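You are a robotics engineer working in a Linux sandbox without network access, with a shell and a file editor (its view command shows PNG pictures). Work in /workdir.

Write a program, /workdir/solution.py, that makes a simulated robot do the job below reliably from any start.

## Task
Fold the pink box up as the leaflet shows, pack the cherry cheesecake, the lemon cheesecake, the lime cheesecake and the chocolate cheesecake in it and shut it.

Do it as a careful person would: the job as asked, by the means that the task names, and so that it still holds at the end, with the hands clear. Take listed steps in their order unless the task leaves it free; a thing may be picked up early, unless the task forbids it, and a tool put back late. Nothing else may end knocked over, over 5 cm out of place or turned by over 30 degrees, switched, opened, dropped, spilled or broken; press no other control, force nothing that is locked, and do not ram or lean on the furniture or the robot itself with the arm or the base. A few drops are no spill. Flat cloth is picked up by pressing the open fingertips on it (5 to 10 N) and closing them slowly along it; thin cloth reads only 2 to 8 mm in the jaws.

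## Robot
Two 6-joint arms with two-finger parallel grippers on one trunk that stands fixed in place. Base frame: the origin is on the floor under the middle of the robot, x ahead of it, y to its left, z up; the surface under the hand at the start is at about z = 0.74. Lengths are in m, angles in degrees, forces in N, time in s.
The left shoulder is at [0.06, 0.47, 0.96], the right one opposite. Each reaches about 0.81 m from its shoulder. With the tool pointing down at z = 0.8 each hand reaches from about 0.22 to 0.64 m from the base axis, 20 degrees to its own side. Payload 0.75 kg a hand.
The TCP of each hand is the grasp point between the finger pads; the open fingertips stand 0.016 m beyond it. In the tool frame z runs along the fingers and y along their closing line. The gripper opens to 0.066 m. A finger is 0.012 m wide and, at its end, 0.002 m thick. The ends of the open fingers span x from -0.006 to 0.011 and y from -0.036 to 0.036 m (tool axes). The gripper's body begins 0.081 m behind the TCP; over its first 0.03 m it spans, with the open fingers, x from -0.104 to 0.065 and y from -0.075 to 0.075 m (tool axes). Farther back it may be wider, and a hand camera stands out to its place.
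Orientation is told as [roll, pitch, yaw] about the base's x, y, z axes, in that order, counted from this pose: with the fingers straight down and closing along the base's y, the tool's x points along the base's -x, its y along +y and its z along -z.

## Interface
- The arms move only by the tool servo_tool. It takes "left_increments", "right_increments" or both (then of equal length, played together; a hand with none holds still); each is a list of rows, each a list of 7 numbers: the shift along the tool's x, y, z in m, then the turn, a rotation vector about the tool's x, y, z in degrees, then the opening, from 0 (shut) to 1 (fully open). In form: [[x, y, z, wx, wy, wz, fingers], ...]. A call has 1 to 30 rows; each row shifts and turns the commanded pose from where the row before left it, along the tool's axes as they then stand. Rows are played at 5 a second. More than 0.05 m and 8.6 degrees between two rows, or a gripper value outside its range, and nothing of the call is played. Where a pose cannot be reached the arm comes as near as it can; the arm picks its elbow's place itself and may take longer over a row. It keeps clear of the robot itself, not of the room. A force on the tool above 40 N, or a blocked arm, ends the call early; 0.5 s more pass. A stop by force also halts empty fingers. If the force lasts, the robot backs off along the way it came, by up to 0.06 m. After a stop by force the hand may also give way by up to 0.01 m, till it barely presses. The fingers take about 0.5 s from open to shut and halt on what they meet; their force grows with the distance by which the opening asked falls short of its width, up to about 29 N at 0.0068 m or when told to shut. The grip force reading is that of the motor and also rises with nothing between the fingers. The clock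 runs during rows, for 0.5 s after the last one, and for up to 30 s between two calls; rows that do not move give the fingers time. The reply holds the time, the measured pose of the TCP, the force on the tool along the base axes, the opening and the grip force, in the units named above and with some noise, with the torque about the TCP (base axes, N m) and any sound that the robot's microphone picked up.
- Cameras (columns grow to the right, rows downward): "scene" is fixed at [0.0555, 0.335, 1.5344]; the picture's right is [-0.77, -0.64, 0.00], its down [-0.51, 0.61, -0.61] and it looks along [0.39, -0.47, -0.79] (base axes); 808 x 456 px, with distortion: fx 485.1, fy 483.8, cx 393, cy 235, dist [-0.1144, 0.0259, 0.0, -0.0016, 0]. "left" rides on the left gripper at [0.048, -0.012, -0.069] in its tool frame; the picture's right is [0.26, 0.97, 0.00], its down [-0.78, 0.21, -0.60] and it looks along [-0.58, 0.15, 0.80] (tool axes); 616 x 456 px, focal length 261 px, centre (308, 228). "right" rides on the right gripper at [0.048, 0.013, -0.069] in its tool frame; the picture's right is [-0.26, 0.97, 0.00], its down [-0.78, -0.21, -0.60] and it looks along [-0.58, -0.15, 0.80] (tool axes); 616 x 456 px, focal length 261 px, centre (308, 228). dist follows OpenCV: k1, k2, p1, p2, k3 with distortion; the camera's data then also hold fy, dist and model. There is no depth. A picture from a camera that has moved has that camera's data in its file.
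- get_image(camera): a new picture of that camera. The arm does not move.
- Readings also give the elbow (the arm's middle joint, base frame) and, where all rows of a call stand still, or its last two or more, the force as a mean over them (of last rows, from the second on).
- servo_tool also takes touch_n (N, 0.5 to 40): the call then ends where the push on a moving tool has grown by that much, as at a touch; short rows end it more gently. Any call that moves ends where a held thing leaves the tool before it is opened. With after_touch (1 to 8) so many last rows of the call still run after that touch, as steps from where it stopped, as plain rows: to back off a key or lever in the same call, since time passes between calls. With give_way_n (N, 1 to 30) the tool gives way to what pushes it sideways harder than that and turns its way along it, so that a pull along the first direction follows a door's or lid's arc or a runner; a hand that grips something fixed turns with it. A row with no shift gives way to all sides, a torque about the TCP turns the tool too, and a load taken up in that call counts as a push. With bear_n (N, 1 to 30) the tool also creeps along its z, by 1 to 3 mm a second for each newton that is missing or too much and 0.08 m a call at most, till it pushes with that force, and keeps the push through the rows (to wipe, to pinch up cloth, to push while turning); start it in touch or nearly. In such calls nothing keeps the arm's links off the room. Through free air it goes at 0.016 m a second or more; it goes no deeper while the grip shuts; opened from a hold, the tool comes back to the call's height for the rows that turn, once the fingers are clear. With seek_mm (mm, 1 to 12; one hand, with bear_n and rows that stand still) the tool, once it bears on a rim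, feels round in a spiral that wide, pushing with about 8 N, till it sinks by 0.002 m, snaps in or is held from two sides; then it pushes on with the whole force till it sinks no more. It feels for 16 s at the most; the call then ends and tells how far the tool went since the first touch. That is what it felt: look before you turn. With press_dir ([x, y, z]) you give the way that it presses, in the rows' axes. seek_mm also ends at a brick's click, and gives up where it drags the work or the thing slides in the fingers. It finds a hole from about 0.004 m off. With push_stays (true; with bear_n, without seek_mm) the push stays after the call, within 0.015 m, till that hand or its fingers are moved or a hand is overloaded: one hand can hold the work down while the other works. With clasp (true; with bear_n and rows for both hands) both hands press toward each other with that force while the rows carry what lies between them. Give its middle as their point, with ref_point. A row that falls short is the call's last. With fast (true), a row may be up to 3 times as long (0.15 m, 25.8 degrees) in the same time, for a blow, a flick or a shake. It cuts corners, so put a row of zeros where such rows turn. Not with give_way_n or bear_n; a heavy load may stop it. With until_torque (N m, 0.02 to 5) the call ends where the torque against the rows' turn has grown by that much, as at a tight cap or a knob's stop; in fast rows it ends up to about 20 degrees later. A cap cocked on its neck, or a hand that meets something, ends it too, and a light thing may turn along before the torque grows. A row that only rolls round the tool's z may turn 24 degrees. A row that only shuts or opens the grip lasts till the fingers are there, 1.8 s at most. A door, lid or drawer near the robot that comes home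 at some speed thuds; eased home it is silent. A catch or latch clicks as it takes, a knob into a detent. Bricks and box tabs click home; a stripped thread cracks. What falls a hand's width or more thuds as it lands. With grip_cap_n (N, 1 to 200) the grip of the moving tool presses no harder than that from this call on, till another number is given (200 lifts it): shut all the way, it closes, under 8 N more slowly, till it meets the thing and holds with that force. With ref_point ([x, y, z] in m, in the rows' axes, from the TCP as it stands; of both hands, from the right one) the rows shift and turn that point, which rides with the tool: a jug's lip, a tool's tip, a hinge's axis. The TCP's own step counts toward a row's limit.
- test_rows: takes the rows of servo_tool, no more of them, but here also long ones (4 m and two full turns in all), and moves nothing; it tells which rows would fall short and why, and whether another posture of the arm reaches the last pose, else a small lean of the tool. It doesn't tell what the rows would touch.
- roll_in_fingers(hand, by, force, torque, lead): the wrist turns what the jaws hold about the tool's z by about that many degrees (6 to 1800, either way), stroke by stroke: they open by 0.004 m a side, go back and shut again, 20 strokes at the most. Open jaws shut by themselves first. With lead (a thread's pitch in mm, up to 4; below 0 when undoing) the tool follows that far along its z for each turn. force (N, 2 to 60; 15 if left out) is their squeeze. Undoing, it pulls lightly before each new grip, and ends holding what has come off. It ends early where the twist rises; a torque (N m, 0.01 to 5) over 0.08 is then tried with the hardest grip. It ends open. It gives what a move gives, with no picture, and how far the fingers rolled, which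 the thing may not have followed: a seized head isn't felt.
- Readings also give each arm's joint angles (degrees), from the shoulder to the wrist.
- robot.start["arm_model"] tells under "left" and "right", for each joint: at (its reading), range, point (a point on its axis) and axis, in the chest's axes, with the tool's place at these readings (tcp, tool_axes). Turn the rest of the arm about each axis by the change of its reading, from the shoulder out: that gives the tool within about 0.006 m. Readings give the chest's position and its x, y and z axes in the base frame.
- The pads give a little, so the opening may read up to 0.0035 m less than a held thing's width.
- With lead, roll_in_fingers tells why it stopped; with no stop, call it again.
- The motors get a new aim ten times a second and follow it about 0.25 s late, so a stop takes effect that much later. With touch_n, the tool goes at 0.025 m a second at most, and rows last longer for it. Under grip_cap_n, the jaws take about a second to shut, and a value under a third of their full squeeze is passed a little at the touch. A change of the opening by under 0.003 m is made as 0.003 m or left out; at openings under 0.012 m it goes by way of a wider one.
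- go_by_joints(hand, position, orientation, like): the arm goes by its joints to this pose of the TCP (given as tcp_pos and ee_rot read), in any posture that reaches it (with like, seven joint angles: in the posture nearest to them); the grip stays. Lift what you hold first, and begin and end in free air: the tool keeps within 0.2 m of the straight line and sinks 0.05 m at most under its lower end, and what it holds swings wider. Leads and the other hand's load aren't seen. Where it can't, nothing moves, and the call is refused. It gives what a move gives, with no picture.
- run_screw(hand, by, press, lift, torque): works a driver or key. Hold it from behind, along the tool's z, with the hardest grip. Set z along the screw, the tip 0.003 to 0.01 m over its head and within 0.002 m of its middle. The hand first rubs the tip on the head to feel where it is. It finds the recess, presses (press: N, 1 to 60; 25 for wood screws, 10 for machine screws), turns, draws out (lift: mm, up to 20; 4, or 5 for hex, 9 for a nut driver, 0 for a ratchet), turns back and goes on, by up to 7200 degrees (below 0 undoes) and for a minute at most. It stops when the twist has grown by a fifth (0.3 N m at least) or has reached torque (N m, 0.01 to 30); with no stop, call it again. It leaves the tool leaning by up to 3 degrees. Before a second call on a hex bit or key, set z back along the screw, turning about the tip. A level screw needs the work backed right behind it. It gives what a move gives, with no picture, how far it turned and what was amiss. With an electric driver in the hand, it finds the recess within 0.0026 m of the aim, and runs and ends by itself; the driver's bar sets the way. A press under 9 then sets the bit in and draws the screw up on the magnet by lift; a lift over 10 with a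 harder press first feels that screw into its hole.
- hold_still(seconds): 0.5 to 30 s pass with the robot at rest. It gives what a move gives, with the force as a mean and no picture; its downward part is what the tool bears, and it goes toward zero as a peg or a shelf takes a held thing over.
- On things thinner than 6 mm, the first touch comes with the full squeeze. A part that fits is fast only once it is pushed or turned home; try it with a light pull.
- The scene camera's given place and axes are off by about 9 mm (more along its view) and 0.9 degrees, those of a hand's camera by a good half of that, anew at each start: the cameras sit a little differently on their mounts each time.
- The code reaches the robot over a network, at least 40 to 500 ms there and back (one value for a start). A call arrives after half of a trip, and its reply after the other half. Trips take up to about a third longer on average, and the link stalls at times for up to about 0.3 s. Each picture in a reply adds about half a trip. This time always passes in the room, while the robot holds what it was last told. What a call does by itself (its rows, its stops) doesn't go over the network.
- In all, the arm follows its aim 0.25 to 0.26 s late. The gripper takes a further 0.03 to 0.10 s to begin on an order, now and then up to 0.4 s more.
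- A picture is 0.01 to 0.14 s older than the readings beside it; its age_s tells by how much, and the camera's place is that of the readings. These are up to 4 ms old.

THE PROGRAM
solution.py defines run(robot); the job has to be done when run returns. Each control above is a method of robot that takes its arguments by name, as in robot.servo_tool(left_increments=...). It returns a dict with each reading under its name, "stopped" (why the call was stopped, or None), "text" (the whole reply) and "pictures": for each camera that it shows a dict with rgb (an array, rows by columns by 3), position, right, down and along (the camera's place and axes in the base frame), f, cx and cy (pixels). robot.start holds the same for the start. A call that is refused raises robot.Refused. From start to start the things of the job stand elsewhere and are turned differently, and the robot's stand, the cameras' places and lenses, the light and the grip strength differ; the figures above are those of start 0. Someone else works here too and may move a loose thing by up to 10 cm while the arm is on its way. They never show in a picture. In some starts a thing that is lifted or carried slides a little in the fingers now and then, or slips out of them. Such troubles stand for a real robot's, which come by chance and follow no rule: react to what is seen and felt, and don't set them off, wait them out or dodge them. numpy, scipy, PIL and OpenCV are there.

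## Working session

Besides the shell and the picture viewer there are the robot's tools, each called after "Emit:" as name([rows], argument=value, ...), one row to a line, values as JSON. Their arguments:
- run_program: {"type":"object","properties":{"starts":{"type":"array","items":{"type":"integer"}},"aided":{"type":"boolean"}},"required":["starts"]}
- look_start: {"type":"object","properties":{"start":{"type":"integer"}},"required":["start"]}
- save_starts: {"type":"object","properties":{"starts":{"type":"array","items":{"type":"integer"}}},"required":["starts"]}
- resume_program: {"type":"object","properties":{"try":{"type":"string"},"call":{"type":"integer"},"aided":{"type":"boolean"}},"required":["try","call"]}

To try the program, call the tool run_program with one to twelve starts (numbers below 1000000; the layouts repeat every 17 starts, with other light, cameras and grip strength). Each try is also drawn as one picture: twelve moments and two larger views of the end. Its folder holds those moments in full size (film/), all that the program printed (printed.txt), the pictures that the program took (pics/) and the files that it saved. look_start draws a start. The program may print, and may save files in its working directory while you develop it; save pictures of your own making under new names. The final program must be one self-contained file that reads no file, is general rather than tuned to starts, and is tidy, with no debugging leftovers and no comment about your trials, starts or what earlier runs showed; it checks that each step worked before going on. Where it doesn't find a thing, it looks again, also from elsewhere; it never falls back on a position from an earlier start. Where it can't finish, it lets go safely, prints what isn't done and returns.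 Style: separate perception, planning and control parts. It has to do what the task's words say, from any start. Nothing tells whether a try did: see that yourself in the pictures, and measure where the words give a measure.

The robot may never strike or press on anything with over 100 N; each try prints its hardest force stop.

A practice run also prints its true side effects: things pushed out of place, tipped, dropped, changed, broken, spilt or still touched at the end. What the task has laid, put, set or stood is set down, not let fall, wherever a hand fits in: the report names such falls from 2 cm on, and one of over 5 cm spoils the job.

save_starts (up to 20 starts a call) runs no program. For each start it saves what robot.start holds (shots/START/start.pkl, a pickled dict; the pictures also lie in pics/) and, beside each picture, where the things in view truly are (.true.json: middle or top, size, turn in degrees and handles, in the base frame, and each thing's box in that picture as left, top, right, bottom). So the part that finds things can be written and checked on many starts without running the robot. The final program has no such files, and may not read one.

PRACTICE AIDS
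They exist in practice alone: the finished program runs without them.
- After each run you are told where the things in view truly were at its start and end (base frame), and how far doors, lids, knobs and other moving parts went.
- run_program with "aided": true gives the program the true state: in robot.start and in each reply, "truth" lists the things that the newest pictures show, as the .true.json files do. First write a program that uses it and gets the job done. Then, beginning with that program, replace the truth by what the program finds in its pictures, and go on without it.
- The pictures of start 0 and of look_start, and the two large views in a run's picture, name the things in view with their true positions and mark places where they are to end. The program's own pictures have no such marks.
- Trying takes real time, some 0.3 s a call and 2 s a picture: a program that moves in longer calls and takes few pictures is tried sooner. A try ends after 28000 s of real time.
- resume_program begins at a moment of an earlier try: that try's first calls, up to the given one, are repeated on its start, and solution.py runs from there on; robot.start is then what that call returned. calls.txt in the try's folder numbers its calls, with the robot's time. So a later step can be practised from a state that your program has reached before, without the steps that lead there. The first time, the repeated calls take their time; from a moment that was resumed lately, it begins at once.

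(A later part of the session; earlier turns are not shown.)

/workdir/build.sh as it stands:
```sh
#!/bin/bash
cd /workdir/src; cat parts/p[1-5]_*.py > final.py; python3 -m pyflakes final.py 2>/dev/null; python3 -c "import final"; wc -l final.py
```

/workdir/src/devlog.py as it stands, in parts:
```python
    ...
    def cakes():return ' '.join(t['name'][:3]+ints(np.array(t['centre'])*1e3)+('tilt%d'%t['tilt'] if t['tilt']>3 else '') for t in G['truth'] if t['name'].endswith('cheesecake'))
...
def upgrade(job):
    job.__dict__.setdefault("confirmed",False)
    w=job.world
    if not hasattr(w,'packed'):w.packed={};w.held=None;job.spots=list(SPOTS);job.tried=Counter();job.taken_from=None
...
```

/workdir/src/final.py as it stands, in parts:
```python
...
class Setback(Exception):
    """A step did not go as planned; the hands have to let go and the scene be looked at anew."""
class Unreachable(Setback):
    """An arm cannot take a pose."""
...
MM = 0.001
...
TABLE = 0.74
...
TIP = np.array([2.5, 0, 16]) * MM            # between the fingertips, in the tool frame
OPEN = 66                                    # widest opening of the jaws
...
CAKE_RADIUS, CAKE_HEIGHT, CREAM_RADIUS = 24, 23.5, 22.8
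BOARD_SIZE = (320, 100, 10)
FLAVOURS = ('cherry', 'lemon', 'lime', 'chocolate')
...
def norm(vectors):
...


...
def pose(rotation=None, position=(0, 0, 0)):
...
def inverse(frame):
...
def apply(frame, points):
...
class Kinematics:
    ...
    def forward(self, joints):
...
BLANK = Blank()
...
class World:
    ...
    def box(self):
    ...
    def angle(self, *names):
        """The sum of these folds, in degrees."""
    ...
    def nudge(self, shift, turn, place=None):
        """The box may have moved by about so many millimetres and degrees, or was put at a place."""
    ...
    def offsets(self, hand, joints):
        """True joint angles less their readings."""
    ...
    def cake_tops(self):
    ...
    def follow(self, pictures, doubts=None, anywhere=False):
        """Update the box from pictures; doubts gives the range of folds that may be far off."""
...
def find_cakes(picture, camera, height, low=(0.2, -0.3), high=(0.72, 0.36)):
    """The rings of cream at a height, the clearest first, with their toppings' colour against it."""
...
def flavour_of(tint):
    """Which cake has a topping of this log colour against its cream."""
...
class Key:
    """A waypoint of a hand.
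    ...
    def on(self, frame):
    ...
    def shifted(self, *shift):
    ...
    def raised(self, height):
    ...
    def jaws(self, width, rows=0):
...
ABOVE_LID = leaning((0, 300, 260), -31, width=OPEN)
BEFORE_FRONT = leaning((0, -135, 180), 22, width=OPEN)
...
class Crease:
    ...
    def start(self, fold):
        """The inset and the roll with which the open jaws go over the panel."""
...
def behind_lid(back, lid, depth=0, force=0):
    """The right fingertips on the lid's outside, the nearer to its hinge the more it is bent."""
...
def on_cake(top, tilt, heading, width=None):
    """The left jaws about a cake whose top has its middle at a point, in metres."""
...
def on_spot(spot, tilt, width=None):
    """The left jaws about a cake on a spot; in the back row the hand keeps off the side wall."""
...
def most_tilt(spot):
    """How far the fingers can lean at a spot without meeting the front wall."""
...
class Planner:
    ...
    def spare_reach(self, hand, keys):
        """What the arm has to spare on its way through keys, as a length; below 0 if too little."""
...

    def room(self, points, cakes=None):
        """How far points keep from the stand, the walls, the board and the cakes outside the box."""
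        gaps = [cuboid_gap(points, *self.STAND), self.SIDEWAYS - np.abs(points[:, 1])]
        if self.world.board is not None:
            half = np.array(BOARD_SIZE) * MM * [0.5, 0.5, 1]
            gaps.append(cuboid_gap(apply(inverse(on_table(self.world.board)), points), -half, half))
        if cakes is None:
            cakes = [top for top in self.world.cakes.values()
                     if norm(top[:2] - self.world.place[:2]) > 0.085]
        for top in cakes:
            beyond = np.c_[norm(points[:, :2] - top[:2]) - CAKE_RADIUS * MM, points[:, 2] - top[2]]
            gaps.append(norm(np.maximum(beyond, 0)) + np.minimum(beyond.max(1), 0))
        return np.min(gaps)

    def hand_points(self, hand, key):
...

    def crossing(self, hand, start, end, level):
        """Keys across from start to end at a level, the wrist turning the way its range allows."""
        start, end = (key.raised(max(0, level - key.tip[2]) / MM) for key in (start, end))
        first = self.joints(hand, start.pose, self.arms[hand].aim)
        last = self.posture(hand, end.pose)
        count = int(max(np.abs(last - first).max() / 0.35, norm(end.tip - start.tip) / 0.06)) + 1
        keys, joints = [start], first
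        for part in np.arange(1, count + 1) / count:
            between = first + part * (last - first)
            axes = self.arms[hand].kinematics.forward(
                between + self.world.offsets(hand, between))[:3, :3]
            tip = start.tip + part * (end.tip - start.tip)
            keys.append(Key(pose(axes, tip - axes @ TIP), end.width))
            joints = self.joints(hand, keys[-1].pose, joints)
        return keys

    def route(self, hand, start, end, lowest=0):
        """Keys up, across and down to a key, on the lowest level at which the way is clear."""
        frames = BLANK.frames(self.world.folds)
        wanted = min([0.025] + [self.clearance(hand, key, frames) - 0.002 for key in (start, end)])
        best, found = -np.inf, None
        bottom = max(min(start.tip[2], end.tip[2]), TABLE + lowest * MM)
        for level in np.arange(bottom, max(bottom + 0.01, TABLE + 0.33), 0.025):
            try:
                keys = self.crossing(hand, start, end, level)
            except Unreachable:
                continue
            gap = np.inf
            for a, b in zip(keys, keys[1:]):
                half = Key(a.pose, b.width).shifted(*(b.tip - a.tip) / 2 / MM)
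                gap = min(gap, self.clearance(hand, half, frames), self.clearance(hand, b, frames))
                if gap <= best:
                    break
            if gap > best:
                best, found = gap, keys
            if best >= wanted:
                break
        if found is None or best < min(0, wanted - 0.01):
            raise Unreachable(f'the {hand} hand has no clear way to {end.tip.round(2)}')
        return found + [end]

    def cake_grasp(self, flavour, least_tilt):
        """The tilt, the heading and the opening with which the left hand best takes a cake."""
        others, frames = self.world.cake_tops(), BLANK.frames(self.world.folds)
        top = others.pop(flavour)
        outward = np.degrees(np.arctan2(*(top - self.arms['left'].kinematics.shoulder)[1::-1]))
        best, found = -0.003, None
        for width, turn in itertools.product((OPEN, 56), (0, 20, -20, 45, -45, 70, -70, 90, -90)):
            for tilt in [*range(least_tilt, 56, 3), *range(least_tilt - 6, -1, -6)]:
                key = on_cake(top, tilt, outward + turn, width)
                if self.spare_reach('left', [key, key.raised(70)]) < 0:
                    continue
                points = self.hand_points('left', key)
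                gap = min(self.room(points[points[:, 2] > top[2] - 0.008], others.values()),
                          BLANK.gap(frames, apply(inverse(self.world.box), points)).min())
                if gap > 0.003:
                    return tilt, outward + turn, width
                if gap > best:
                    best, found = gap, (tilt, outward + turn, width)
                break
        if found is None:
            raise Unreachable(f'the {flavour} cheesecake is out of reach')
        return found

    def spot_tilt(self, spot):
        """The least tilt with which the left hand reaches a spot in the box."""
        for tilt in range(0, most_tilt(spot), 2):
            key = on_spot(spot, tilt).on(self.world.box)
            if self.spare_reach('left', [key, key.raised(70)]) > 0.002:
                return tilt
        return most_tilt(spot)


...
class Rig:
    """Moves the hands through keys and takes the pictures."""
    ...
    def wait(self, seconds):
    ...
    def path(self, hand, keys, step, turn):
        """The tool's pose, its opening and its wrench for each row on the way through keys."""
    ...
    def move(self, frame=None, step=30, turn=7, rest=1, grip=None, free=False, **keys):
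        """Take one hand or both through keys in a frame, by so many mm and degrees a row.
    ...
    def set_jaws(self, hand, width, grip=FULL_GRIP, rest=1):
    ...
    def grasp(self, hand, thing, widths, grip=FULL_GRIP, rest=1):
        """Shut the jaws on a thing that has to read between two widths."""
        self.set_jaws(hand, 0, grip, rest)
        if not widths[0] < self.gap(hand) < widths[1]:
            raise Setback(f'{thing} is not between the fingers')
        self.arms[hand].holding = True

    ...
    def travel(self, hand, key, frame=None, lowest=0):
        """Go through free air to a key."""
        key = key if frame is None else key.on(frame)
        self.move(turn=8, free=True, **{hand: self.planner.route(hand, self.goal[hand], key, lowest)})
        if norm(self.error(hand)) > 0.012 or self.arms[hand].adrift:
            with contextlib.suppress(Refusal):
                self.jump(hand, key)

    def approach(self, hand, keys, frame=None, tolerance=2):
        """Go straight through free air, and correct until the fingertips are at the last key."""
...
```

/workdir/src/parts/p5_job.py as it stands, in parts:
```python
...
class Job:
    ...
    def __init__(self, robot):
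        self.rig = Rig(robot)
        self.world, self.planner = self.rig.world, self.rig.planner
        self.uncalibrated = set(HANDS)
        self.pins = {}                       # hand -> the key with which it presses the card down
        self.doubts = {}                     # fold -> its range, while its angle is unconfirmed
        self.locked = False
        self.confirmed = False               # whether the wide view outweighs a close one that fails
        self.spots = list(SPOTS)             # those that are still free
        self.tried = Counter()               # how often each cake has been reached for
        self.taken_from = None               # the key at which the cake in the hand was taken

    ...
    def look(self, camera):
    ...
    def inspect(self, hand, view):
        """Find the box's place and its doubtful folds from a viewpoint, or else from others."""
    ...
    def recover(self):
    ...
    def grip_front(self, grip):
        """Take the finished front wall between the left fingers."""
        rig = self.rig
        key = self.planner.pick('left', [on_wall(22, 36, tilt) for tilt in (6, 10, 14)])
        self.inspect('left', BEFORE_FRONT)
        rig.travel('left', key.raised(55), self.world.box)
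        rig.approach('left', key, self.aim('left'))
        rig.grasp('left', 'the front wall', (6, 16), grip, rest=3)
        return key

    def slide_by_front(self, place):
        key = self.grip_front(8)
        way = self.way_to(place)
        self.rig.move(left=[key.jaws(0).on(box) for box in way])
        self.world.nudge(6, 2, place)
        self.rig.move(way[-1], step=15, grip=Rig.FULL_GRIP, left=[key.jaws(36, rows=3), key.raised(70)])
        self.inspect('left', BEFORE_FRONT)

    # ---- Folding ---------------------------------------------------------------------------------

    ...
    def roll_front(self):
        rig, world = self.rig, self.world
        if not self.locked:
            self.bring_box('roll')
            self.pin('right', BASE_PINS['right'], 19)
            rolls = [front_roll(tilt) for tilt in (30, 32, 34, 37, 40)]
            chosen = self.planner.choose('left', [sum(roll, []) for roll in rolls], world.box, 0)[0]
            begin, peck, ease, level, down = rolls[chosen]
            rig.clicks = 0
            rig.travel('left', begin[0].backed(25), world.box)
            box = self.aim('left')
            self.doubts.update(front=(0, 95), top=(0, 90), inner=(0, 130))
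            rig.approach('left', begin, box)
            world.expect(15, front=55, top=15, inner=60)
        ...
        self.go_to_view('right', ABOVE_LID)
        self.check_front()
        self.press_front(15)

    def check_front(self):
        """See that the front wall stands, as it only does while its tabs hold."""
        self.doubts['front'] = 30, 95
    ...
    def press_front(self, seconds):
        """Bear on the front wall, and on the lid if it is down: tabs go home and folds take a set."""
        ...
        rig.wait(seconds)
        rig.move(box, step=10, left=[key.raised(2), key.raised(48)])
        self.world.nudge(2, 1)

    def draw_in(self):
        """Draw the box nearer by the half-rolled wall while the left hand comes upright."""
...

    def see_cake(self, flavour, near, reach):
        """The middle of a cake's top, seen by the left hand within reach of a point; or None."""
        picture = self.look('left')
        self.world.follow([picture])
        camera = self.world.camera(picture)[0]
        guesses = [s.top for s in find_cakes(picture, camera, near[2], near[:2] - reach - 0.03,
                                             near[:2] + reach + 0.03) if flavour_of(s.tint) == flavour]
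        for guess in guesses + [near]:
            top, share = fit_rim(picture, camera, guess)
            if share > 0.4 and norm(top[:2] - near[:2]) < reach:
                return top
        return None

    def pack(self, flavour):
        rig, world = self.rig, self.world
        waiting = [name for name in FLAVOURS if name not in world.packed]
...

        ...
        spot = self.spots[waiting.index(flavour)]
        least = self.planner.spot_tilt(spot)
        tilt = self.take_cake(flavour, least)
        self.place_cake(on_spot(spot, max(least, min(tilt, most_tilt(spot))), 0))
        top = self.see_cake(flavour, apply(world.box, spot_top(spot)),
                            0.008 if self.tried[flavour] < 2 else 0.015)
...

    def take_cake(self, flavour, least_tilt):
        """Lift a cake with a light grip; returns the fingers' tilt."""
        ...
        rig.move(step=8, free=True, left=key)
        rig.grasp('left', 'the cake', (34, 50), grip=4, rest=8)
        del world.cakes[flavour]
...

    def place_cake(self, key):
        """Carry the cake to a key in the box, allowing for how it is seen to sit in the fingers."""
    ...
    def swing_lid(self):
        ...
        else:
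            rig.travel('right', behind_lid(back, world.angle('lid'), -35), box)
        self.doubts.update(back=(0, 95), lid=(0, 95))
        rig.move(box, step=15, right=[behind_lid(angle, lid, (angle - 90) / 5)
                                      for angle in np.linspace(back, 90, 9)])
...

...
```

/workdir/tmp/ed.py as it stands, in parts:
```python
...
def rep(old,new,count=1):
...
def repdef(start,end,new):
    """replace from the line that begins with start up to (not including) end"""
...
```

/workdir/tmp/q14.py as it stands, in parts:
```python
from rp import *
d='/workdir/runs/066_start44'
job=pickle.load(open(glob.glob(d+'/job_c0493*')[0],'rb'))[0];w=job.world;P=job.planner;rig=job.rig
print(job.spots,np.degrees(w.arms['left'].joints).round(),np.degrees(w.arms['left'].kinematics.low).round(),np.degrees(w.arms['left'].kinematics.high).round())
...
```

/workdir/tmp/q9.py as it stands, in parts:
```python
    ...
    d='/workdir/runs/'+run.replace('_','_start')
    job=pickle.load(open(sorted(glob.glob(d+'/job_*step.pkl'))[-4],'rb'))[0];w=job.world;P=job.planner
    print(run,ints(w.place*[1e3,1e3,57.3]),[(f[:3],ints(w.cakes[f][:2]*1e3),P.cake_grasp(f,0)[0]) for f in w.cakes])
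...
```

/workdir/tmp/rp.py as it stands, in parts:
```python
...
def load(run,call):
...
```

```bash
cd /workdir/tmp; cat > e65.py <<'EOF'
from ed import *
# --- grasps by cost, clearance from all other cakes
repdef("    def cake_grasp(self, flavour, least_tilt):","    def spot_tilt(",'''    def cake_grasp(self, flavour, tilts):
        """The tilt, the heading and the opening with which the left hand best takes a cake.

        The tilt is to be within the range that suits the cake's spot, or near to it.
        """
        def cost(grasp):
            tilt, heading, width = grasp
            return abs(tilt - np.clip(tilt, *tilts)) + abs(tilt - tilts[0]) / 10 \\
                + abs(heading - outward) / 8 + OPEN - width

        others, frames = self.world.cake_tops(), BLANK.frames(self.world.folds)
        top = others.pop(flavour)
        beside_board = top[2] < TABLE + (CAKE_HEIGHT + BOARD_SIZE[2] / 2) * MM
        outward = np.degrees(np.arctan2(*(top - self.arms['left'].kinematics.shoulder)[1::-1]))
        grasps = itertools.product(range(tilts[0] % 3, 56, 3),
                                   outward + np.array([0, 20, -20, 45, -45, 70, -70, 90, -90]), (OPEN, 56))
        best, found = -0.003, None
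        for grasp in sorted(grasps, key=cost):
            key = on_cake(top, *grasp)
            points = self.hand_points('left', key)
            gap = min(self.room(points, others.values(), beside_board),
                      BLANK.gap(frames, apply(inverse(self.world.box), points)).min())
            if gap > best and self.spare_reach('left', [key, key.raised(70)]) > 0:
                best, found = gap, grasp
            if best > 0.004:
                break
        if found is None:
            raise Unreachable(f'the {flavour} cheesecake is out of reach')
        return found

''')
repdef("    def spot_tilt(self, spot):","\n\n\n",'XX') if 0 else None
rep('''    def spot_tilt(self, spot):
        """The least tilt with which the left hand reaches a spot in the box."""
        for tilt in range(0, most_tilt(spot), 2):
            key = on_spot(spot, tilt).on(self.world.box)
            if self.spare_reach('left', [key, key.raised(70)]) > 0.002:
                return tilt
        return most_tilt(spot)
''','''    def spot_tilts(self, spot):
        """The range of tilts with which the left hand reaches a spot in the box."""
        most = most_tilt(spot)
        for tilt in range(0, most, 2):
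            key = on_spot(spot, tilt).on(self.world.box)
            if self.spare_reach('left', [key, key.raised(70)]) > 0.002:
                return tilt, most
        return most, most
''')
rep('''    def room(self, points, cakes=None):''','''    def room(self, points, cakes=None, board=True):''')
rep("        if self.world.board is not None:\n            half","        if board and self.world.board is not None:\n            half")
rep('''        least = self.planner.spot_tilt(spot)
        tilt = self.take_cake(flavour, least)
        self.place_cake(on_spot(spot, max(least, min(tilt, most_tilt(spot))), 0))
''','''        tilts = self.planner.spot_tilts(spot)
        tilt = self.take_cake(flavour, tilts)
        self.place_cake(on_spot(spot, np.clip(tilt, *tilts), 0))
''')
repdef("    def take_cake(self, flavour, least_tilt):","        rig.grasp('left', 'the cake'",'''    def take_cake(self, flavour, tilts):
        """Lift a cake with a light grip; returns the fingers' tilt."""
        def key_now():
            return on_cake(world.cakes[flavour], *grasp)

        def look_again(reach):
            top = self.see_cake(flavour, world.cakes[flavour], reach)
            if top is None:
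                raise Setback('the cake is not where it was seen')
            world.cakes[flavour] = top

        rig, world = self.rig, self.world
        grasp = None
        for _ in range(3):
            last, grasp = grasp, self.planner.cake_grasp(flavour, tilts)
            if last and np.allclose(grasp, last, atol=7):
                break
            rig.travel('left', key_now().raised(60))
            look_again(0.03)
        rig.approach('left', key_now().raised(28), tolerance=1.5)
        look_again(0.01)
        key, top = key_now(), world.cakes[flavour]
        rig.move(step=8, free=True, left=key)
''')
repdef("    def see_cake(self, flavour, near, reach):","        for guess in guesses + [near]:",'''    def see_cake(self, flavour, near, reach):
        """The middle of a cake's top, seen by the left hand within reach of a point; or None.

        Where the loose cakes around it stand is noted too.
        """
        picture = self.look('left')
        self.world.follow([picture])
        camera, guesses = self.world.camera(picture)[0], []
        for sighting in find_cakes(picture, camera, near[2], near[:2] - 0.1, near[:2] + 0.1)[::-1]:
            name = flavour_of(sighting.tint)
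            if name == flavour:
                guesses.insert(0, sighting.top)
            elif name in self.world.cakes and norm(sighting.top - near) > 0.04:
                self.world.cakes[name] = sighting.top
''')
# --- a way through the straight wrist
rep('''    def crossing(self, hand, start, end, level):
        """Keys across from start to end at a level, the wrist turning the way its range allows."""
''','''    def crossing(self, hand, start, end, level, straight):
        """Keys across from start to end at a level, the wrist turning the way its range allows.

        The fingertips go straight, or else the joints do, which also gets past a straight wrist.
        """
''')
rep('''        keys, joints = [start], first
        for part in np.arange(1, count + 1) / count:
            between = first + part * (last - first)
            axes = self.arms[hand].kinematics.forward(
                between + self.world.offsets(hand, between))[:3, :3]
            tip = start.tip + part * (end.tip - start.tip)
            keys.append(Key(pose(axes, tip - axes @ TIP), end.width))
''','''        keys, joints = [start], first
        for part in np.linspace(0, 1, count * (1 if straight else 3) + 1)[1:]:
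            between = first + part * (last - first)
            key = Key(self.arms[hand].kinematics.forward(between + self.world.offsets(hand, between)),
                      end.width)
            keys.append(key.shifted(*straight * (start.tip + part * (end.tip - start.tip) - key.tip) / MM))
''')
rep("    def route(self, hand, start, end, lowest=0):","    def route(self, hand, start, end, lowest, straight):")
rep("keys = self.crossing(hand, start, end, level)","keys = self.crossing(hand, start, end, level, straight)")
rep('''        key = key if frame is None else key.on(frame)
        self.move(turn=8, free=True, **{hand: self.planner.route(hand, self.goal[hand], key, lowest)})
''','''        def go(straight):
            keys = self.planner.route(hand, self.goal[hand], key, lowest, straight)
            self.move(turn=8, free=True, **{hand: keys})

        key = key if frame is None else key.on(frame)
        try:
            go(straight=True)
        except Unreachable:
            go(straight=False)
''')
rep('''        self.set_jaws(hand, 0, grip, rest)
        if not widths[0]''','''        self.set_jaws(hand, 0, grip, rest)
        if self.gap(hand) > widths[1]:
            self.wait(1.5)
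        if not widths[0]''')
# --- press the tabs home after each hold on the front wall
rep("        self.locked = False\n        self.confirmed","        self.locked = False                  # whether the front wall's tabs are in their slots\n        self.seated = False                  # whether they were pressed home since it was last held\n        self.confirmed")
rep("        rig.grasp('left', 'the front wall', (6, 16), grip, rest=3)\n","        self.seated = False\n        rig.grasp('left', 'the front wall', (6, 16), grip, rest=3)\n")
rep('''        self.rig.move(way[-1], step=15, grip=Rig.FULL_GRIP, left=[key.jaws(36, rows=3), key.raised(70)])
        self.inspect('left', BEFORE_FRONT)
''','''        self.rig.move(way[-1], step=15, grip=Rig.FULL_GRIP, left=[key.jaws(36, rows=3), key.raised(70)])
        self.check_front()
        self.press_front(10)
''')
rep('''        self.check_front()
        if self.tried[flavour] or not world.packed:
            self.press_front(10)
''','''        self.check_front()
        if not self.seated:
            self.press_front(10)
        if self.tried[flavour] or not world.packed:
''')
rep('''        rig.move(box, step=10, left=[key.raised(2), key.raised(48)])
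        self.world.nudge(2, 1)
''','''        rig.move(box, step=10, left=[key.raised(2), key.raised(48)])
        self.world.nudge(2, 1)
        self.seated = True
''')
# --- a lid that has sprung back
rep('''        else:
            rig.travel('right', behind_lid(back, world.angle('lid'), -35), box)
''','''        else:
            lid = min((back + lid) / 2, 67)      # a lid that has sprung back is bent evenly
            back = world.angle('back', 'lid') - lid
            rig.travel('right', behind_lid(back, lid, -35), box)
''')
EOF
python3 e65.py; cd ..; ./build.sh; sed -n '/def swing_lid/,/def tuck/p' src/parts/p5_job.py
```

```text
2686 final.py
    def swing_lid(self):
        """Take the lid up from behind and lean it over until the flap hangs above the front wall."""
        rig, world = self.rig, self.world
        if world.angle('back', 'lid') < 60:
            self.inspect('right', ABOVE_LID)
        box, back, lid = world.box, world.angle('back'), min(world.angle('lid'), 67)
        if back + lid < 60:
            _, y, z = card_point('lid', 0, 276.2, 0, back=back, lid=lid)
            under = max(12, z - 50)
            rig.travel('right', behind(y + 30, z + 50, OPEN), box)
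            rig.move(box, free=True, right=[behind(y + 25, under, OPEN), behind(y - 15, under, OPEN)])
        else:
            lid = min((back + lid) / 2, 67)      # a lid that has sprung back is bent evenly
            back = world.angle('back', 'lid') - lid
            rig.travel('right', behind_lid(back, lid, -35), box)
        self.doubts.update(back=(0, 95), lid=(0, 95))
        rig.move(box, step=15, right=[behind_lid(angle, lid, (angle - 90) / 5)
                                      for angle in np.linspace(back, 90, 9)])
        rig.move(box, step=10, right=[behind_lid(90, angle, force=angle / 22)
                                      for angle in np.linspace(min(lid + 8, 67), 67, 8)])
        world.expect(2, back=89)
        world.expect(4, lid=67)
        world.nudge(4, 1)

    def tuck(self):
```

```bash
cd /workdir/tmp; cat > e65b.py <<'EOF'
from ed import *
rep('''            self.inspect('right', ABOVE_LID)
        box, back, lid = world.box, world.angle('back'), min(world.angle('lid'), 67)
        if back + lid < 60:
            _, y, z''','''            self.inspect('right', ABOVE_LID)
            box, back, lid = world.box, world.angle('back'), world.angle('lid')
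            _, y, z''')
rep('''            lid = min((back + lid) / 2, 67)      # a lid that has sprung back is bent evenly
            back = world.angle('back', 'lid') - lid
''','''            # A lid that has sprung back is bent evenly at its two creases.
            box, lid = world.box, min(world.angle('back', 'lid') / 2, 67)
            back = min(world.angle('back', 'lid') - lid, 90)
''')
EOF
python3 e65b.py; ../build.sh; sed -i 's/job.__dict__.setdefault("confirmed",False)/job.__dict__.setdefault("confirmed",False);job.__dict__.setdefault("seated",False)/' ../src/devlog.py; cat > q16.py <<'EOF'
from rp import *
d='/workdir/runs/066_start44'
job=pickle.load(open(glob.glob(d+'/job_c0493*')[0],'rb'))[0];w=job.world;P=job.planner;rig=job.rig
g=rig.goal['left'];key=on_spot((28,33),31,0).raised(65).on(w.box)
keys=P.route('left',g,key,73,False);print([int(k.tip[2]*1e3) for k in keys],[np.degrees(q[3:]).round().tolist() for q,_,_ in rig.path('left',keys,30,8)][::2])
for d in sorted(glob.glob('/workdir/runs/066_*')):
    f=sorted(glob.glob(d+'/job_*step.pkl'))[-4];job=pickle.load(open(f,'rb'))[0];w=job.world;P=job.planner;o=[];t0=time.time()
    sh=w.arms['left'].kinematics.shoulder;waiting=sorted(w.cakes,key=lambda n:-norm(w.cakes[n]-sh))
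    for fl in FLAVOURS[1:]:
        t=P.spot_tilts(job.spots[waiting.index(fl)]);g=P.cake_grasp(fl,t);out=np.degrees(np.arctan2(*(w.cakes[fl]-sh)[1::-1]));o.append(f'{fl[:3]}{t}->{g[0]} {g[1]-out:.0f} {g[2]}')
    print(d[-5:],o,'%.1fs'%(time.time()-t0))
job=pickle.load(open(sorted(glob.glob('/workdir/runs/066_start35/job_*recover.pkl'))[5],'rb'))[0];w=job.world;P=job.planner
for dx in((384,69),(392,80),(400,58),(420,42)):
    w.cakes.update(cherry=np.r_[dx,773.5]*MM,lemon=np.array([440,85,773.5])*MM);t0=time.time();print(dx,P.cake_grasp('cherry',(10,20)),P.cake_grasp('lemon',(10,20)),'%.1fs'%(time.time()-t0))
EOF
python3 q16.py
```

```text
2686 final.py
[838, 835, 833, 831, 829, 828, 827, 827, 827, 827, 828, 829, 831, 833, 835, 837, 813] [[-3.0, -16.0, -2.0], [-2.0, -9.0, -4.0], [0.0, 0.0, -9.0], [3.0, 9.0, -14.0], [5.0, 18.0, -19.0], [8.0, 27.0, -24.0], [10.0, 36.0, -29.0], [12.0, 45.0, -34.0], [15.0, 54.0, -39.0]]
rt111 ['lem(12, 20)->0 0 66', 'lim(24, 31)->24 0 66', 'cho(26, 31)->26 0 66'] 0.9sTraceback (most recent call last):
  File "/workdir/tmp/q16.py", line 10, in <module>
    t=P.spot_tilts(job.spots[waiting.index(fl)]);g=P.cake_grasp(fl,t);out=np.degrees(np.arctan2(*(w.cakes[fl]-sh)[1::-1]));o.append(f'{fl[:3]}{t}->{g[0]} {g[1]-out:.0f} {g[2]}')
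                                                   ~~~~~~~~~~~~^^^^^^
  File "/workdir/src/final.py", line 1655, in cake_grasp
    raise Unreachable(f'the {flavour} cheesecake is out of reach')
final.Unreachable: the lime cheesecake is out of reach
```

```bash
cd /workdir; wc -l src/parts/*.py src/final.py; cat tmp/q16.py; grep -n "def " src/parts/p3_planning.py
```

```text
   350 src/parts/p1_models.py
   666 src/parts/p2_perception.py
   649 src/parts/p3_planning.py
   279 src/parts/p4_control.py
   742 src/parts/p5_job.py
  2686 src/final.py
  5372 total
from rp import *
d='/workdir/runs/066_start44'
job=pickle.load(open(glob.glob(d+'/job_c0493*')[0],'rb'))[0];w=job.world;P=job.planner;rig=job.rig
g=rig.goal['left'];key=on_spot((28,33),31,0).raised(65).on(w.box)
keys=P.route('left',g,key,73,False);print([int(k.tip[2]*1e3) for k in keys],[np.degrees(q[3:]).round().tolist() for q,_,_ in rig.path('left',keys,30,8)][::2])
for d in sorted(glob.glob('/workdir/runs/066_*')):
    f=sorted(glob.glob(d+'/job_*step.pkl'))[-4];job=pickle.load(open(f,'rb'))[0];w=job.world;P=job.planner;o=[];t0=time.time()
    sh=w.arms['left'].kinematics.shoulder;waiting=sorted(w.cakes,key=lambda n:-norm(w.cakes[n]-sh))
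    for fl in FLAVOURS[1:]:
        t=P.spot_tilts(job.spots[waiting.index(fl)]);g=P.cake_grasp(fl,t);out=np.degrees(np.arctan2(*(w.cakes[fl]-sh)[1::-1]));o.append(f'{fl[:3]}{t}->{g[0]} {g[1]-out:.0f} {g[2]}')
    print(d[-5:],o,'%.1fs'%(time.time()-t0))
job=pickle.load(open(sorted(glob.glob('/workdir/runs/066_start35/job_*recover.pkl'))[5],'rb'))[0];w=job.world;P=job.planner
for dx in((384,69),(392,80),(400,58),(420,42)):
    w.cakes.update(cherry=np.r_[dx,773.5]*MM,lemon=np.array([440,85,773.5])*MM);t0=time.time();print(dx,P.cake_grasp('cherry',(10,20)),P.cake_grasp('lemon',(10,20)),'%.1fs'%(time.time()-t0))
21:    def tip(self):
25:    def wrench(self):
29:    def on(self, frame):
32:    def shifted(self, *shift):
35:    def raised(self, height):
38:    def backed(self, distance):
41:    def jaws(self, width, rows=0):
44:    def pressing(self, newtons):
48:def tool_key(point, along, across, width=None, force=(0, 0, 0), at=(0, 0, 0)):
57:def leaning(point, tilt, heading=90, **more):
66:def straddling(y, z, tilt, width, finger=MIDDLE, push=(0, 0), squeeze=0, x=0):
72:def card_point(name, x, y, z, **degrees):
103:    def __init__(self, hinges, hinge, outward, length, sign, inset, first, lip=0):
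108:    def rest(self, fold, held=1):
111:    def corners(self, inset, fold, roll):
119:    def width(self, inset, fold, roll):
125:    def start(self, fold):
130:    def key(self, inset, roll, width, press=0, brace=0):
136:    def touching(self, inset, stage, press=0, brace=0):
139:    def lifting(self, inset, fold, roll):
151:    def bending(self, inset, fold, roll, target):
164:    def extremes(self):
169:    def astride(self, fold):
187:    def __init__(self, name, point, way, sign, target, held, least, steady=None, bends=None):
192:    def key(self, folds, **degrees):
195:    def sweep(self, folds, angle):
205:    def extremes(self, folds):
210:def make_twists():
233:def front_scoop():
245:def front_roll(least_tilt):
247:    def key(y, z, tilt, width, push=(0, 0), squeeze=0):
260:def on_wall(z, width, tilt=6, x=0):
265:def wall_lever(tilt):
273:def on_ridge(y, z, force=0):
278:def tipped(angle):
283:def behind(y, z, width=0, **more):
291:def beyond_flap(y, z):
296:def under_flap(back, lid):
300:def behind_lid(back, lid, depth=0, force=0):
309:def on_flap(slope, flap, off=0, force=0, back=86):
316:def on_lid(slope, tilt, width, force=0, off=0):
322:def on_front_edge(tilt):
332:def on_cake(top, tilt, heading, width=None):
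337:def spot_top(spot):
341:def on_spot(spot, tilt, width=None):
346:def most_tilt(spot):
354:def make_stages():
367:    def pinches(name):
370:    def twists(names, folds):
373:    def any_of(keys):
411:    def __init__(self, world):
414:    def joints(self, hand, tool, near):
421:    def posture(self, hand, tool):
435:    def spare_stretch(self, hand, keys):
438:    def spare_reach(self, hand, keys):
454:    def room(self, points, cakes=None, board=True):
468:    def hand_points(self, hand, key):
472:    def slack(self, hand, keys, box, floor):
481:    def choose(self, hand, options, box, enough=0.006, floor=-np.inf):
490:    def pick(self, hand, keys):
494:    def station(self, names, places, enough=0.012):
499:        def card_room(rim, place):
502:        def need_slack(hand, options, place):
505:        def rim_of(folds):
527:    def suits(self, name):
530:    def can_slide(self, hand, key, place):
535:    def places_near(self, name, turning=True):
545:    def places_ahead(self, name):
547:        def cost(place, aside, turn):
556:    def retreat(self, hand, key):
562:    def clearance(self, hand, key, frames):
569:    def crossing(self, hand, start, end, level, straight):
587:    def route(self, hand, start, end, lowest, straight):
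612:    def cake_grasp(self, flavour, tilts):
617:        def cost(grasp):
642:    def spot_tilts(self, spot):
```

```bash
cd /workdir; sed -n 325,649p src/parts/p3_planning.py
```

```text
SPOTS = ((-28, 33), (28, 33), (-28, -23), (28, -23))     # the cakes' places, the back row first
GRIP_DEPTH = 11.5                                        # of the pads' middle under a cake's top
CAKE_FREE = 52                                           # the opening that lets a cake go


def on_cake(top, tilt, heading, width=None):
    """The left jaws about a cake whose top has its middle at a point, in metres."""
    return leaning(top / MM - GRIP_DEPTH * UP, tilt, heading, width=width, at=(0, 0, -5))


def spot_top(spot):
    return np.r_[spot, CARD + CAKE_HEIGHT - 2.5] * MM


def on_spot(spot, tilt, width=None):
    """The left jaws about a cake on a spot; in the back row the hand keeps off the side wall."""
    return on_cake(spot_top(spot), tilt, 90 - 15 * np.sign(spot[0]) * (spot[1] > 0), width)


def most_tilt(spot):
    """How far the fingers can lean at a spot without meeting the front wall."""
    return 31 if spot[1] > 0 else 20


Stage = namedtuple('Stage', 'wish folds needs')


def make_stages():
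    """For each stage: the best place for the box, its folds, and what the hands have to reach.

    A need is a hand with a list of options, each a list of keys.
    """
    flat = BLANK.folds()
    sides = BLANK.folds(side_l=82, side_r=82)
    ears = BLANK.folds(sides, **dict.fromkeys(EARS, 88))
    raised = BLANK.folds(ears, front=33, inner=20)
    tray = BLANK.folds(ears, front=90, top=80, inner=100)
    back = BLANK.folds(tray, back=35, lid=10)
    scoop, pin = front_scoop(), ('right', [BASE_PINS['right']])

    def pinches(name):
        return 'right', [CREASES[name].extremes()]

    def twists(names, folds):
        return [('right', [TWISTS[name].extremes(folds)]) for name in names]

    def any_of(keys):
        return 'left', [[key] for key in keys]

    rolls = ('left', [[part[-1] for part in front_roll(tilt)] for tilt in (30, 34)])
    front_needs = [('left', [scoop[0] + scoop[1]]), pinches('inner'), pin]
    ear_needs = [any_of(keys) for keys in FRONT_PINS.values()] + twists(EARS, sides)
    spots = [any_of(on_spot(spot, tilt, CAKE_FREE) for tilt in (10, most_tilt(spot))) for spot in SPOTS]
    return {
        'side_l': Stage((405, -190, 180), flat, [pinches('side_l')]),
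        'side_r': Stage((395, -190, 180), flat, [pinches('side_r')]),
        'ears': Stage((365, -180, 183), sides, ear_needs),
        'front': Stage((365, -180, 183), ears, front_needs),
        'roll': Stage((365, -180, 183), raised, [rolls, pin]),
        'lock': Stage((360, -118, 183), tray, [
            ('left', [wall_lever(3)[0]]), ('right', [[on_ridge(-76, 55)]])]),
        'back': Stage((355, -118, 185), tray, [
            ('left', [[on_wall(22, 25), on_wall(85, 36), on_wall(22, 25).on(tipped(TIPPING))]]),
            ('right', [[beyond_flap(345, 30), under_flap(35, 5), under_flap(91, 30)]])]),
        'wings': Stage((355, -118, 185), back,
                       [any_of(BASE_PINS['left'])] + twists(WINGS + ('flap',), back)),
        'pack': Stage((325, -95, 183), back, spots + [
            ('left', [[on_flap(23, 55, 30), on_flap(12, 100), on_lid(0, 3, 32)]]),
            ('left', [[on_front_edge(3).raised(38), on_front_edge(3)]]),
            ('right', [[behind(290, 35, OPEN), behind_lid(90, 10), behind_lid(90, 67),
                        behind(84, 38, OPEN)]])])}


STAGES = make_stages()


class Planner:
    """Answers what the arms can reach and what is in their way."""

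    LONGEST = 0.59                           # from the shoulder to the wrist
    LEAST_SLACK = -0.012                     # what the margins can give up in need
    STAND = (-0.3, -0.6, 0), (0.18, 0.6, 0.833)
    SIDEWAYS = 0.62                          # beyond the stand's ends there may be a wall

    def __init__(self, world):
        self.world, self.arms = world, world.arms

    def joints(self, hand, tool, near):
        """The readings at which the tool truly has a pose."""
        joints, error = self.arms[hand].kinematics.solve(tool, near + self.world.offsets(hand, near))
        if error > 2e-3:
            raise Unreachable(f'the {hand} hand cannot reach {tool[:3, 3].round(2)}')
        return joints - self.world.offsets(hand, joints)

    def posture(self, hand, tool):
        """The readings for a pose, with the forearm unrolled as far as can be."""
        found = []
        for roll in (0, -2.1, 2.1):
            try:
                found.append(self.joints(hand, tool, np.r_[self.arms[hand].joints[:3], 0, 1.2, roll]))
            except Unreachable:
                continue
            if abs(found[-1][3]) < 1.5:
                break
        if not found:
            raise Unreachable(f'the {hand} hand cannot reach {tool[:3, 3].round(2)}')
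        return min(found, key=lambda joints: abs(joints[3]))

    def spare_stretch(self, hand, keys):
        return self.LONGEST - max(norm(self.arms[hand].kinematics.stretch(k.pose)) for k in keys)

    def spare_reach(self, hand, keys):
        """What the arm has to spare on its way through keys, as a length; below 0 if too little."""
        kinematics, spare = self.arms[hand].kinematics, self.spare_stretch(hand, keys)
        if spare < self.LEAST_SLACK:
            return spare
        try:
            joints = self.posture(hand, keys[0].pose)
            for key in keys:
                joints = self.joints(hand, key.pose, joints)
                play = np.minimum(joints - kinematics.low, kinematics.high - joints).min()
                straight_wrist = abs(joints[4]) - np.radians(9)
                spare = min(spare, 0.2 * (min(play, straight_wrist) - np.radians(5)))
        except Unreachable:
            return -1
        return spare

    def room(self, points, cakes=None, board=True):
        """How far points keep from the stand, the walls, the board and the cakes outside the box."""
        gaps = [cuboid_gap(points, *self.STAND), self.SIDEWAYS - np.abs(points[:, 1])]
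        if board and self.world.board is not None:
            half = np.array(BOARD_SIZE) * MM * [0.5, 0.5, 1]
            gaps.append(cuboid_gap(apply(inverse(on_table(self.world.board)), points), -half, half))
        if cakes is None:
            cakes = [top for top in self.world.cakes.values()
                     if norm(top[:2] - self.world.place[:2]) > 0.085]
        for top in cakes:
            beyond = np.c_[norm(points[:, :2] - top[:2]) - CAKE_RADIUS * MM, points[:, 2] - top[2]]
            gaps.append(norm(np.maximum(beyond, 0)) + np.minimum(beyond.max(1), 0))
        return np.min(gaps)

    def hand_points(self, hand, key):
        width = self.arms[hand].width / MM if key.width is None else key.width
        return apply(key.pose, hand_shape(hand, 2 * round(width / 2))[0])

    def slack(self, hand, keys, box, floor):
        """What is to spare, in reach and in room, for keys in a box frame; exact above a floor."""
        keys = [key.on(box) for key in keys]
        slack = self.spare_stretch(hand, keys)
        for key in keys:
            if slack > floor:
                slack = min(slack, self.room(self.hand_points(hand, key)) - 0.004)
        return min(slack, self.spare_reach(hand, keys)) if slack > floor else slack

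    def choose(self, hand, options, box, enough=0.006, floor=-np.inf):
        """The index of the first list of keys with enough slack, else of the one with the most."""
        slacks = []
        for keys in options:
            slacks.append(self.slack(hand, keys, box, max([floor] + slacks)))
            if slacks[-1] >= enough:
                break
        return int(np.argmax(slacks)), max(slacks)

    def pick(self, hand, keys):
        """The best of several keys for the box as it lies."""
        return keys[self.choose(hand, [[key] for key in keys], self.world.box)[0]]

    def station(self, names, places, enough=0.012):
        """The first place with enough slack for some stages, else the best; and its slack.

        Only places count that the box can be slid to.
        """
        def card_room(rim, place):
            return self.room(apply(on_table(place), rim)) - 0.004

        def need_slack(hand, options, place):
            return self.choose(hand, options, on_table(place), enough, best + 0.001)[1]

        def rim_of(folds):
            return BLANK.rim_points(BLANK.frames(folds))[::3]

        stages, now, rim = [STAGES[name] for name in names], self.world.place, rim_of(self.world.folds)
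        tests = [functools.partial(card_room, rim_of(stage.folds)) for stage in stages]
        tests += [functools.partial(need_slack, *need) for stage in stages for need in stage.needs]
        least_room = min(card_room(rim, now) - 0.002, 0)
        best, found = self.LEAST_SLACK, None
        for place in places:
            slack = np.inf
            for test in tests:
                slack = min(slack, test(place))
                if slack <= best + 0.001:
                    tests.insert(0, tests.pop(tests.index(test)))
                    break
            else:
                if all(card_room(rim, p) > least_room for p in np.linspace(now, place, 5)):
                    best, found = slack, place
            if best >= enough:
                break
        return found, best

    def suits(self, name):
        return self.station([name], [self.world.place], 0.002)[1] >= 0.002

    def can_slide(self, hand, key, place):
        """Whether a hand can keep a hold on the box from where it lies to a place."""
        keys = [k.on(box) for box in (self.world.box, on_table(place)) for k in (key.backed(60), key)]
        return self.slack(hand, keys, np.eye(4), self.LEAST_SLACK) > -0.004

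    def places_near(self, name, turning=True):
        """Places for the box about a stage's best one, the nearest first."""
        steps = itertools.product(range(-45, 46, 15), range(-120, 37, 12),
                                  range(-21, 22, 7) if turning else [0])
        ordered = sorted(steps, key=lambda step: norm(np.multiply(step, (1, 1, 3))))
        places = (np.array(ordered) + STAGES[name].wish) * [MM, MM, np.radians(1)]
        yaw = self.world.place[2]
        places[:, 2] = yaw + turning * ((places[:, 2] - yaw + np.pi) % (2 * np.pi) - np.pi)
        return places

    def places_ahead(self, name):
        """Places towards the box's front: straight on if possible, and near a stage's best one."""
        def cost(place, aside, turn):
            return norm(place[:2] / MM - STAGES[name].wish[:2]) / 10 + abs(aside) + 3 * abs(turn)

        found = []
        for ahead, aside, turn in itertools.product(range(20, 150, 8), (0, 20, -20), (0, 8, -8, 16)):
            place = self.world.place + self.world.box[:3, :3] @ [aside * MM, -ahead * MM, np.radians(turn)]
            found.append((cost(place, aside, turn), place))
        return [place for _, place in sorted(found, key=lambda entry: entry[0])]

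    def retreat(self, hand, key):
        """A key back along the fingers, as far as there is reach and room for it."""
        options = [key.backed(distance).raised(rise)
                   for distance, rise in ((60, 0), (45, 15), (30, 15), (15, 15), (0, 0))]
        return options[self.choose(hand, [[option] for option in options], np.eye(4), -0.004)[0]]

    def clearance(self, hand, key, frames):
        """How far a hand at a key keeps from the card, the other hand and everything else."""
        points, other = self.hand_points(hand, key), HANDS[hand == 'left']
        return min(self.room(points), points[:, 2].min() - TABLE,
                   BLANK.gap(frames, apply(inverse(self.world.box), points)).min(),
                   hand_gap(points, other, self.world.tool(other), self.arms[other].width).min())

    def crossing(self, hand, start, end, level, straight):
        """Keys across from start to end at a level, the wrist turning the way its range allows.

        The fingertips go straight, or else the joints do, which also gets past a straight wrist.
        """
        start, end = (key.raised(max(0, level - key.tip[2]) / MM) for key in (start, end))
        first = self.joints(hand, start.pose, self.arms[hand].aim)
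        last = self.posture(hand, end.pose)
        count = int(max(np.abs(last - first).max() / 0.35, norm(end.tip - start.tip) / 0.06)) + 1
        keys, joints = [start], first
        for part in np.linspace(0, 1, count * (1 if straight else 3) + 1)[1:]:
            between = first + part * (last - first)
            key = Key(self.arms[hand].kinematics.forward(between + self.world.offsets(hand, between)),
                      end.width)
            keys.append(key.shifted(*straight * (start.tip + part * (end.tip - start.tip) - key.tip) / MM))
            joints = self.joints(hand, keys[-1].pose, joints)
        return keys

    def route(self, hand, start, end, lowest, straight):
        """Keys up, across and down to a key, on the lowest level at which the way is clear."""
        frames = BLANK.frames(self.world.folds)
        wanted = min([0.025] + [self.clearance(hand, key, frames) - 0.002 for key in (start, end)])
        best, found = -np.inf, None
        bottom = max(min(start.tip[2], end.tip[2]), TABLE + lowest * MM)
        for level in np.arange(bottom, max(bottom + 0.01, TABLE + 0.33), 0.025):
            try:
                keys = self.crossing(hand, start, end, level, straight)
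            except Unreachable:
                continue
            gap = np.inf
            for a, b in zip(keys, keys[1:]):
                half = Key(a.pose, b.width).shifted(*(b.tip - a.tip) / 2 / MM)
                gap = min(gap, self.clearance(hand, half, frames), self.clearance(hand, b, frames))
                if gap <= best:
                    break
            if gap > best:
                best, found = gap, keys
            if best >= wanted:
                break
        if found is None or best < min(0, wanted - 0.01):
            raise Unreachable(f'the {hand} hand has no clear way to {end.tip.round(2)}')
        return found + [end]

    def cake_grasp(self, flavour, tilts):
        """The tilt, the heading and the opening with which the left hand best takes a cake.

        The tilt is to be within the range that suits the cake's spot, or near to it.
        """
        def cost(grasp):
            tilt, heading, width = grasp
            return abs(tilt - np.clip(tilt, *tilts)) + abs(tilt - tilts[0]) / 10 \
                + abs(heading - outward) / 8 + OPEN - width

        others, frames = self.world.cake_tops(), BLANK.frames(self.world.folds)
        top = others.pop(flavour)
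        beside_board = top[2] < TABLE + (CAKE_HEIGHT + BOARD_SIZE[2] / 2) * MM
        outward = np.degrees(np.arctan2(*(top - self.arms['left'].kinematics.shoulder)[1::-1]))
        grasps = itertools.product(range(tilts[0] % 3, 56, 3),
                                   outward + np.array([0, 20, -20, 45, -45, 70, -70, 90, -90]), (OPEN, 56))
        best, found = -0.003, None
        for grasp in sorted(grasps, key=cost):
            key = on_cake(top, *grasp)
            points = self.hand_points('left', key)
            gap = min(self.room(points, others.values(), beside_board),
                      BLANK.gap(frames, apply(inverse(self.world.box), points)).min())
            if gap > best and self.spare_reach('left', [key, key.raised(70)]) > 0:
                best, found = gap, grasp
            if best > 0.004:
                break
        if found is None:
            raise Unreachable(f'the {flavour} cheesecake is out of reach')
        return found

    def spot_tilts(self, spot):
        """The range of tilts with which the left hand reaches a spot in the box."""
        most = most_tilt(spot)
        for tilt in range(0, most, 2):
            key = on_spot(spot, tilt).on(self.world.box)
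            if self.spare_reach('left', [key, key.raised(70)]) > 0.002:
                return tilt, most
        return most, most
```

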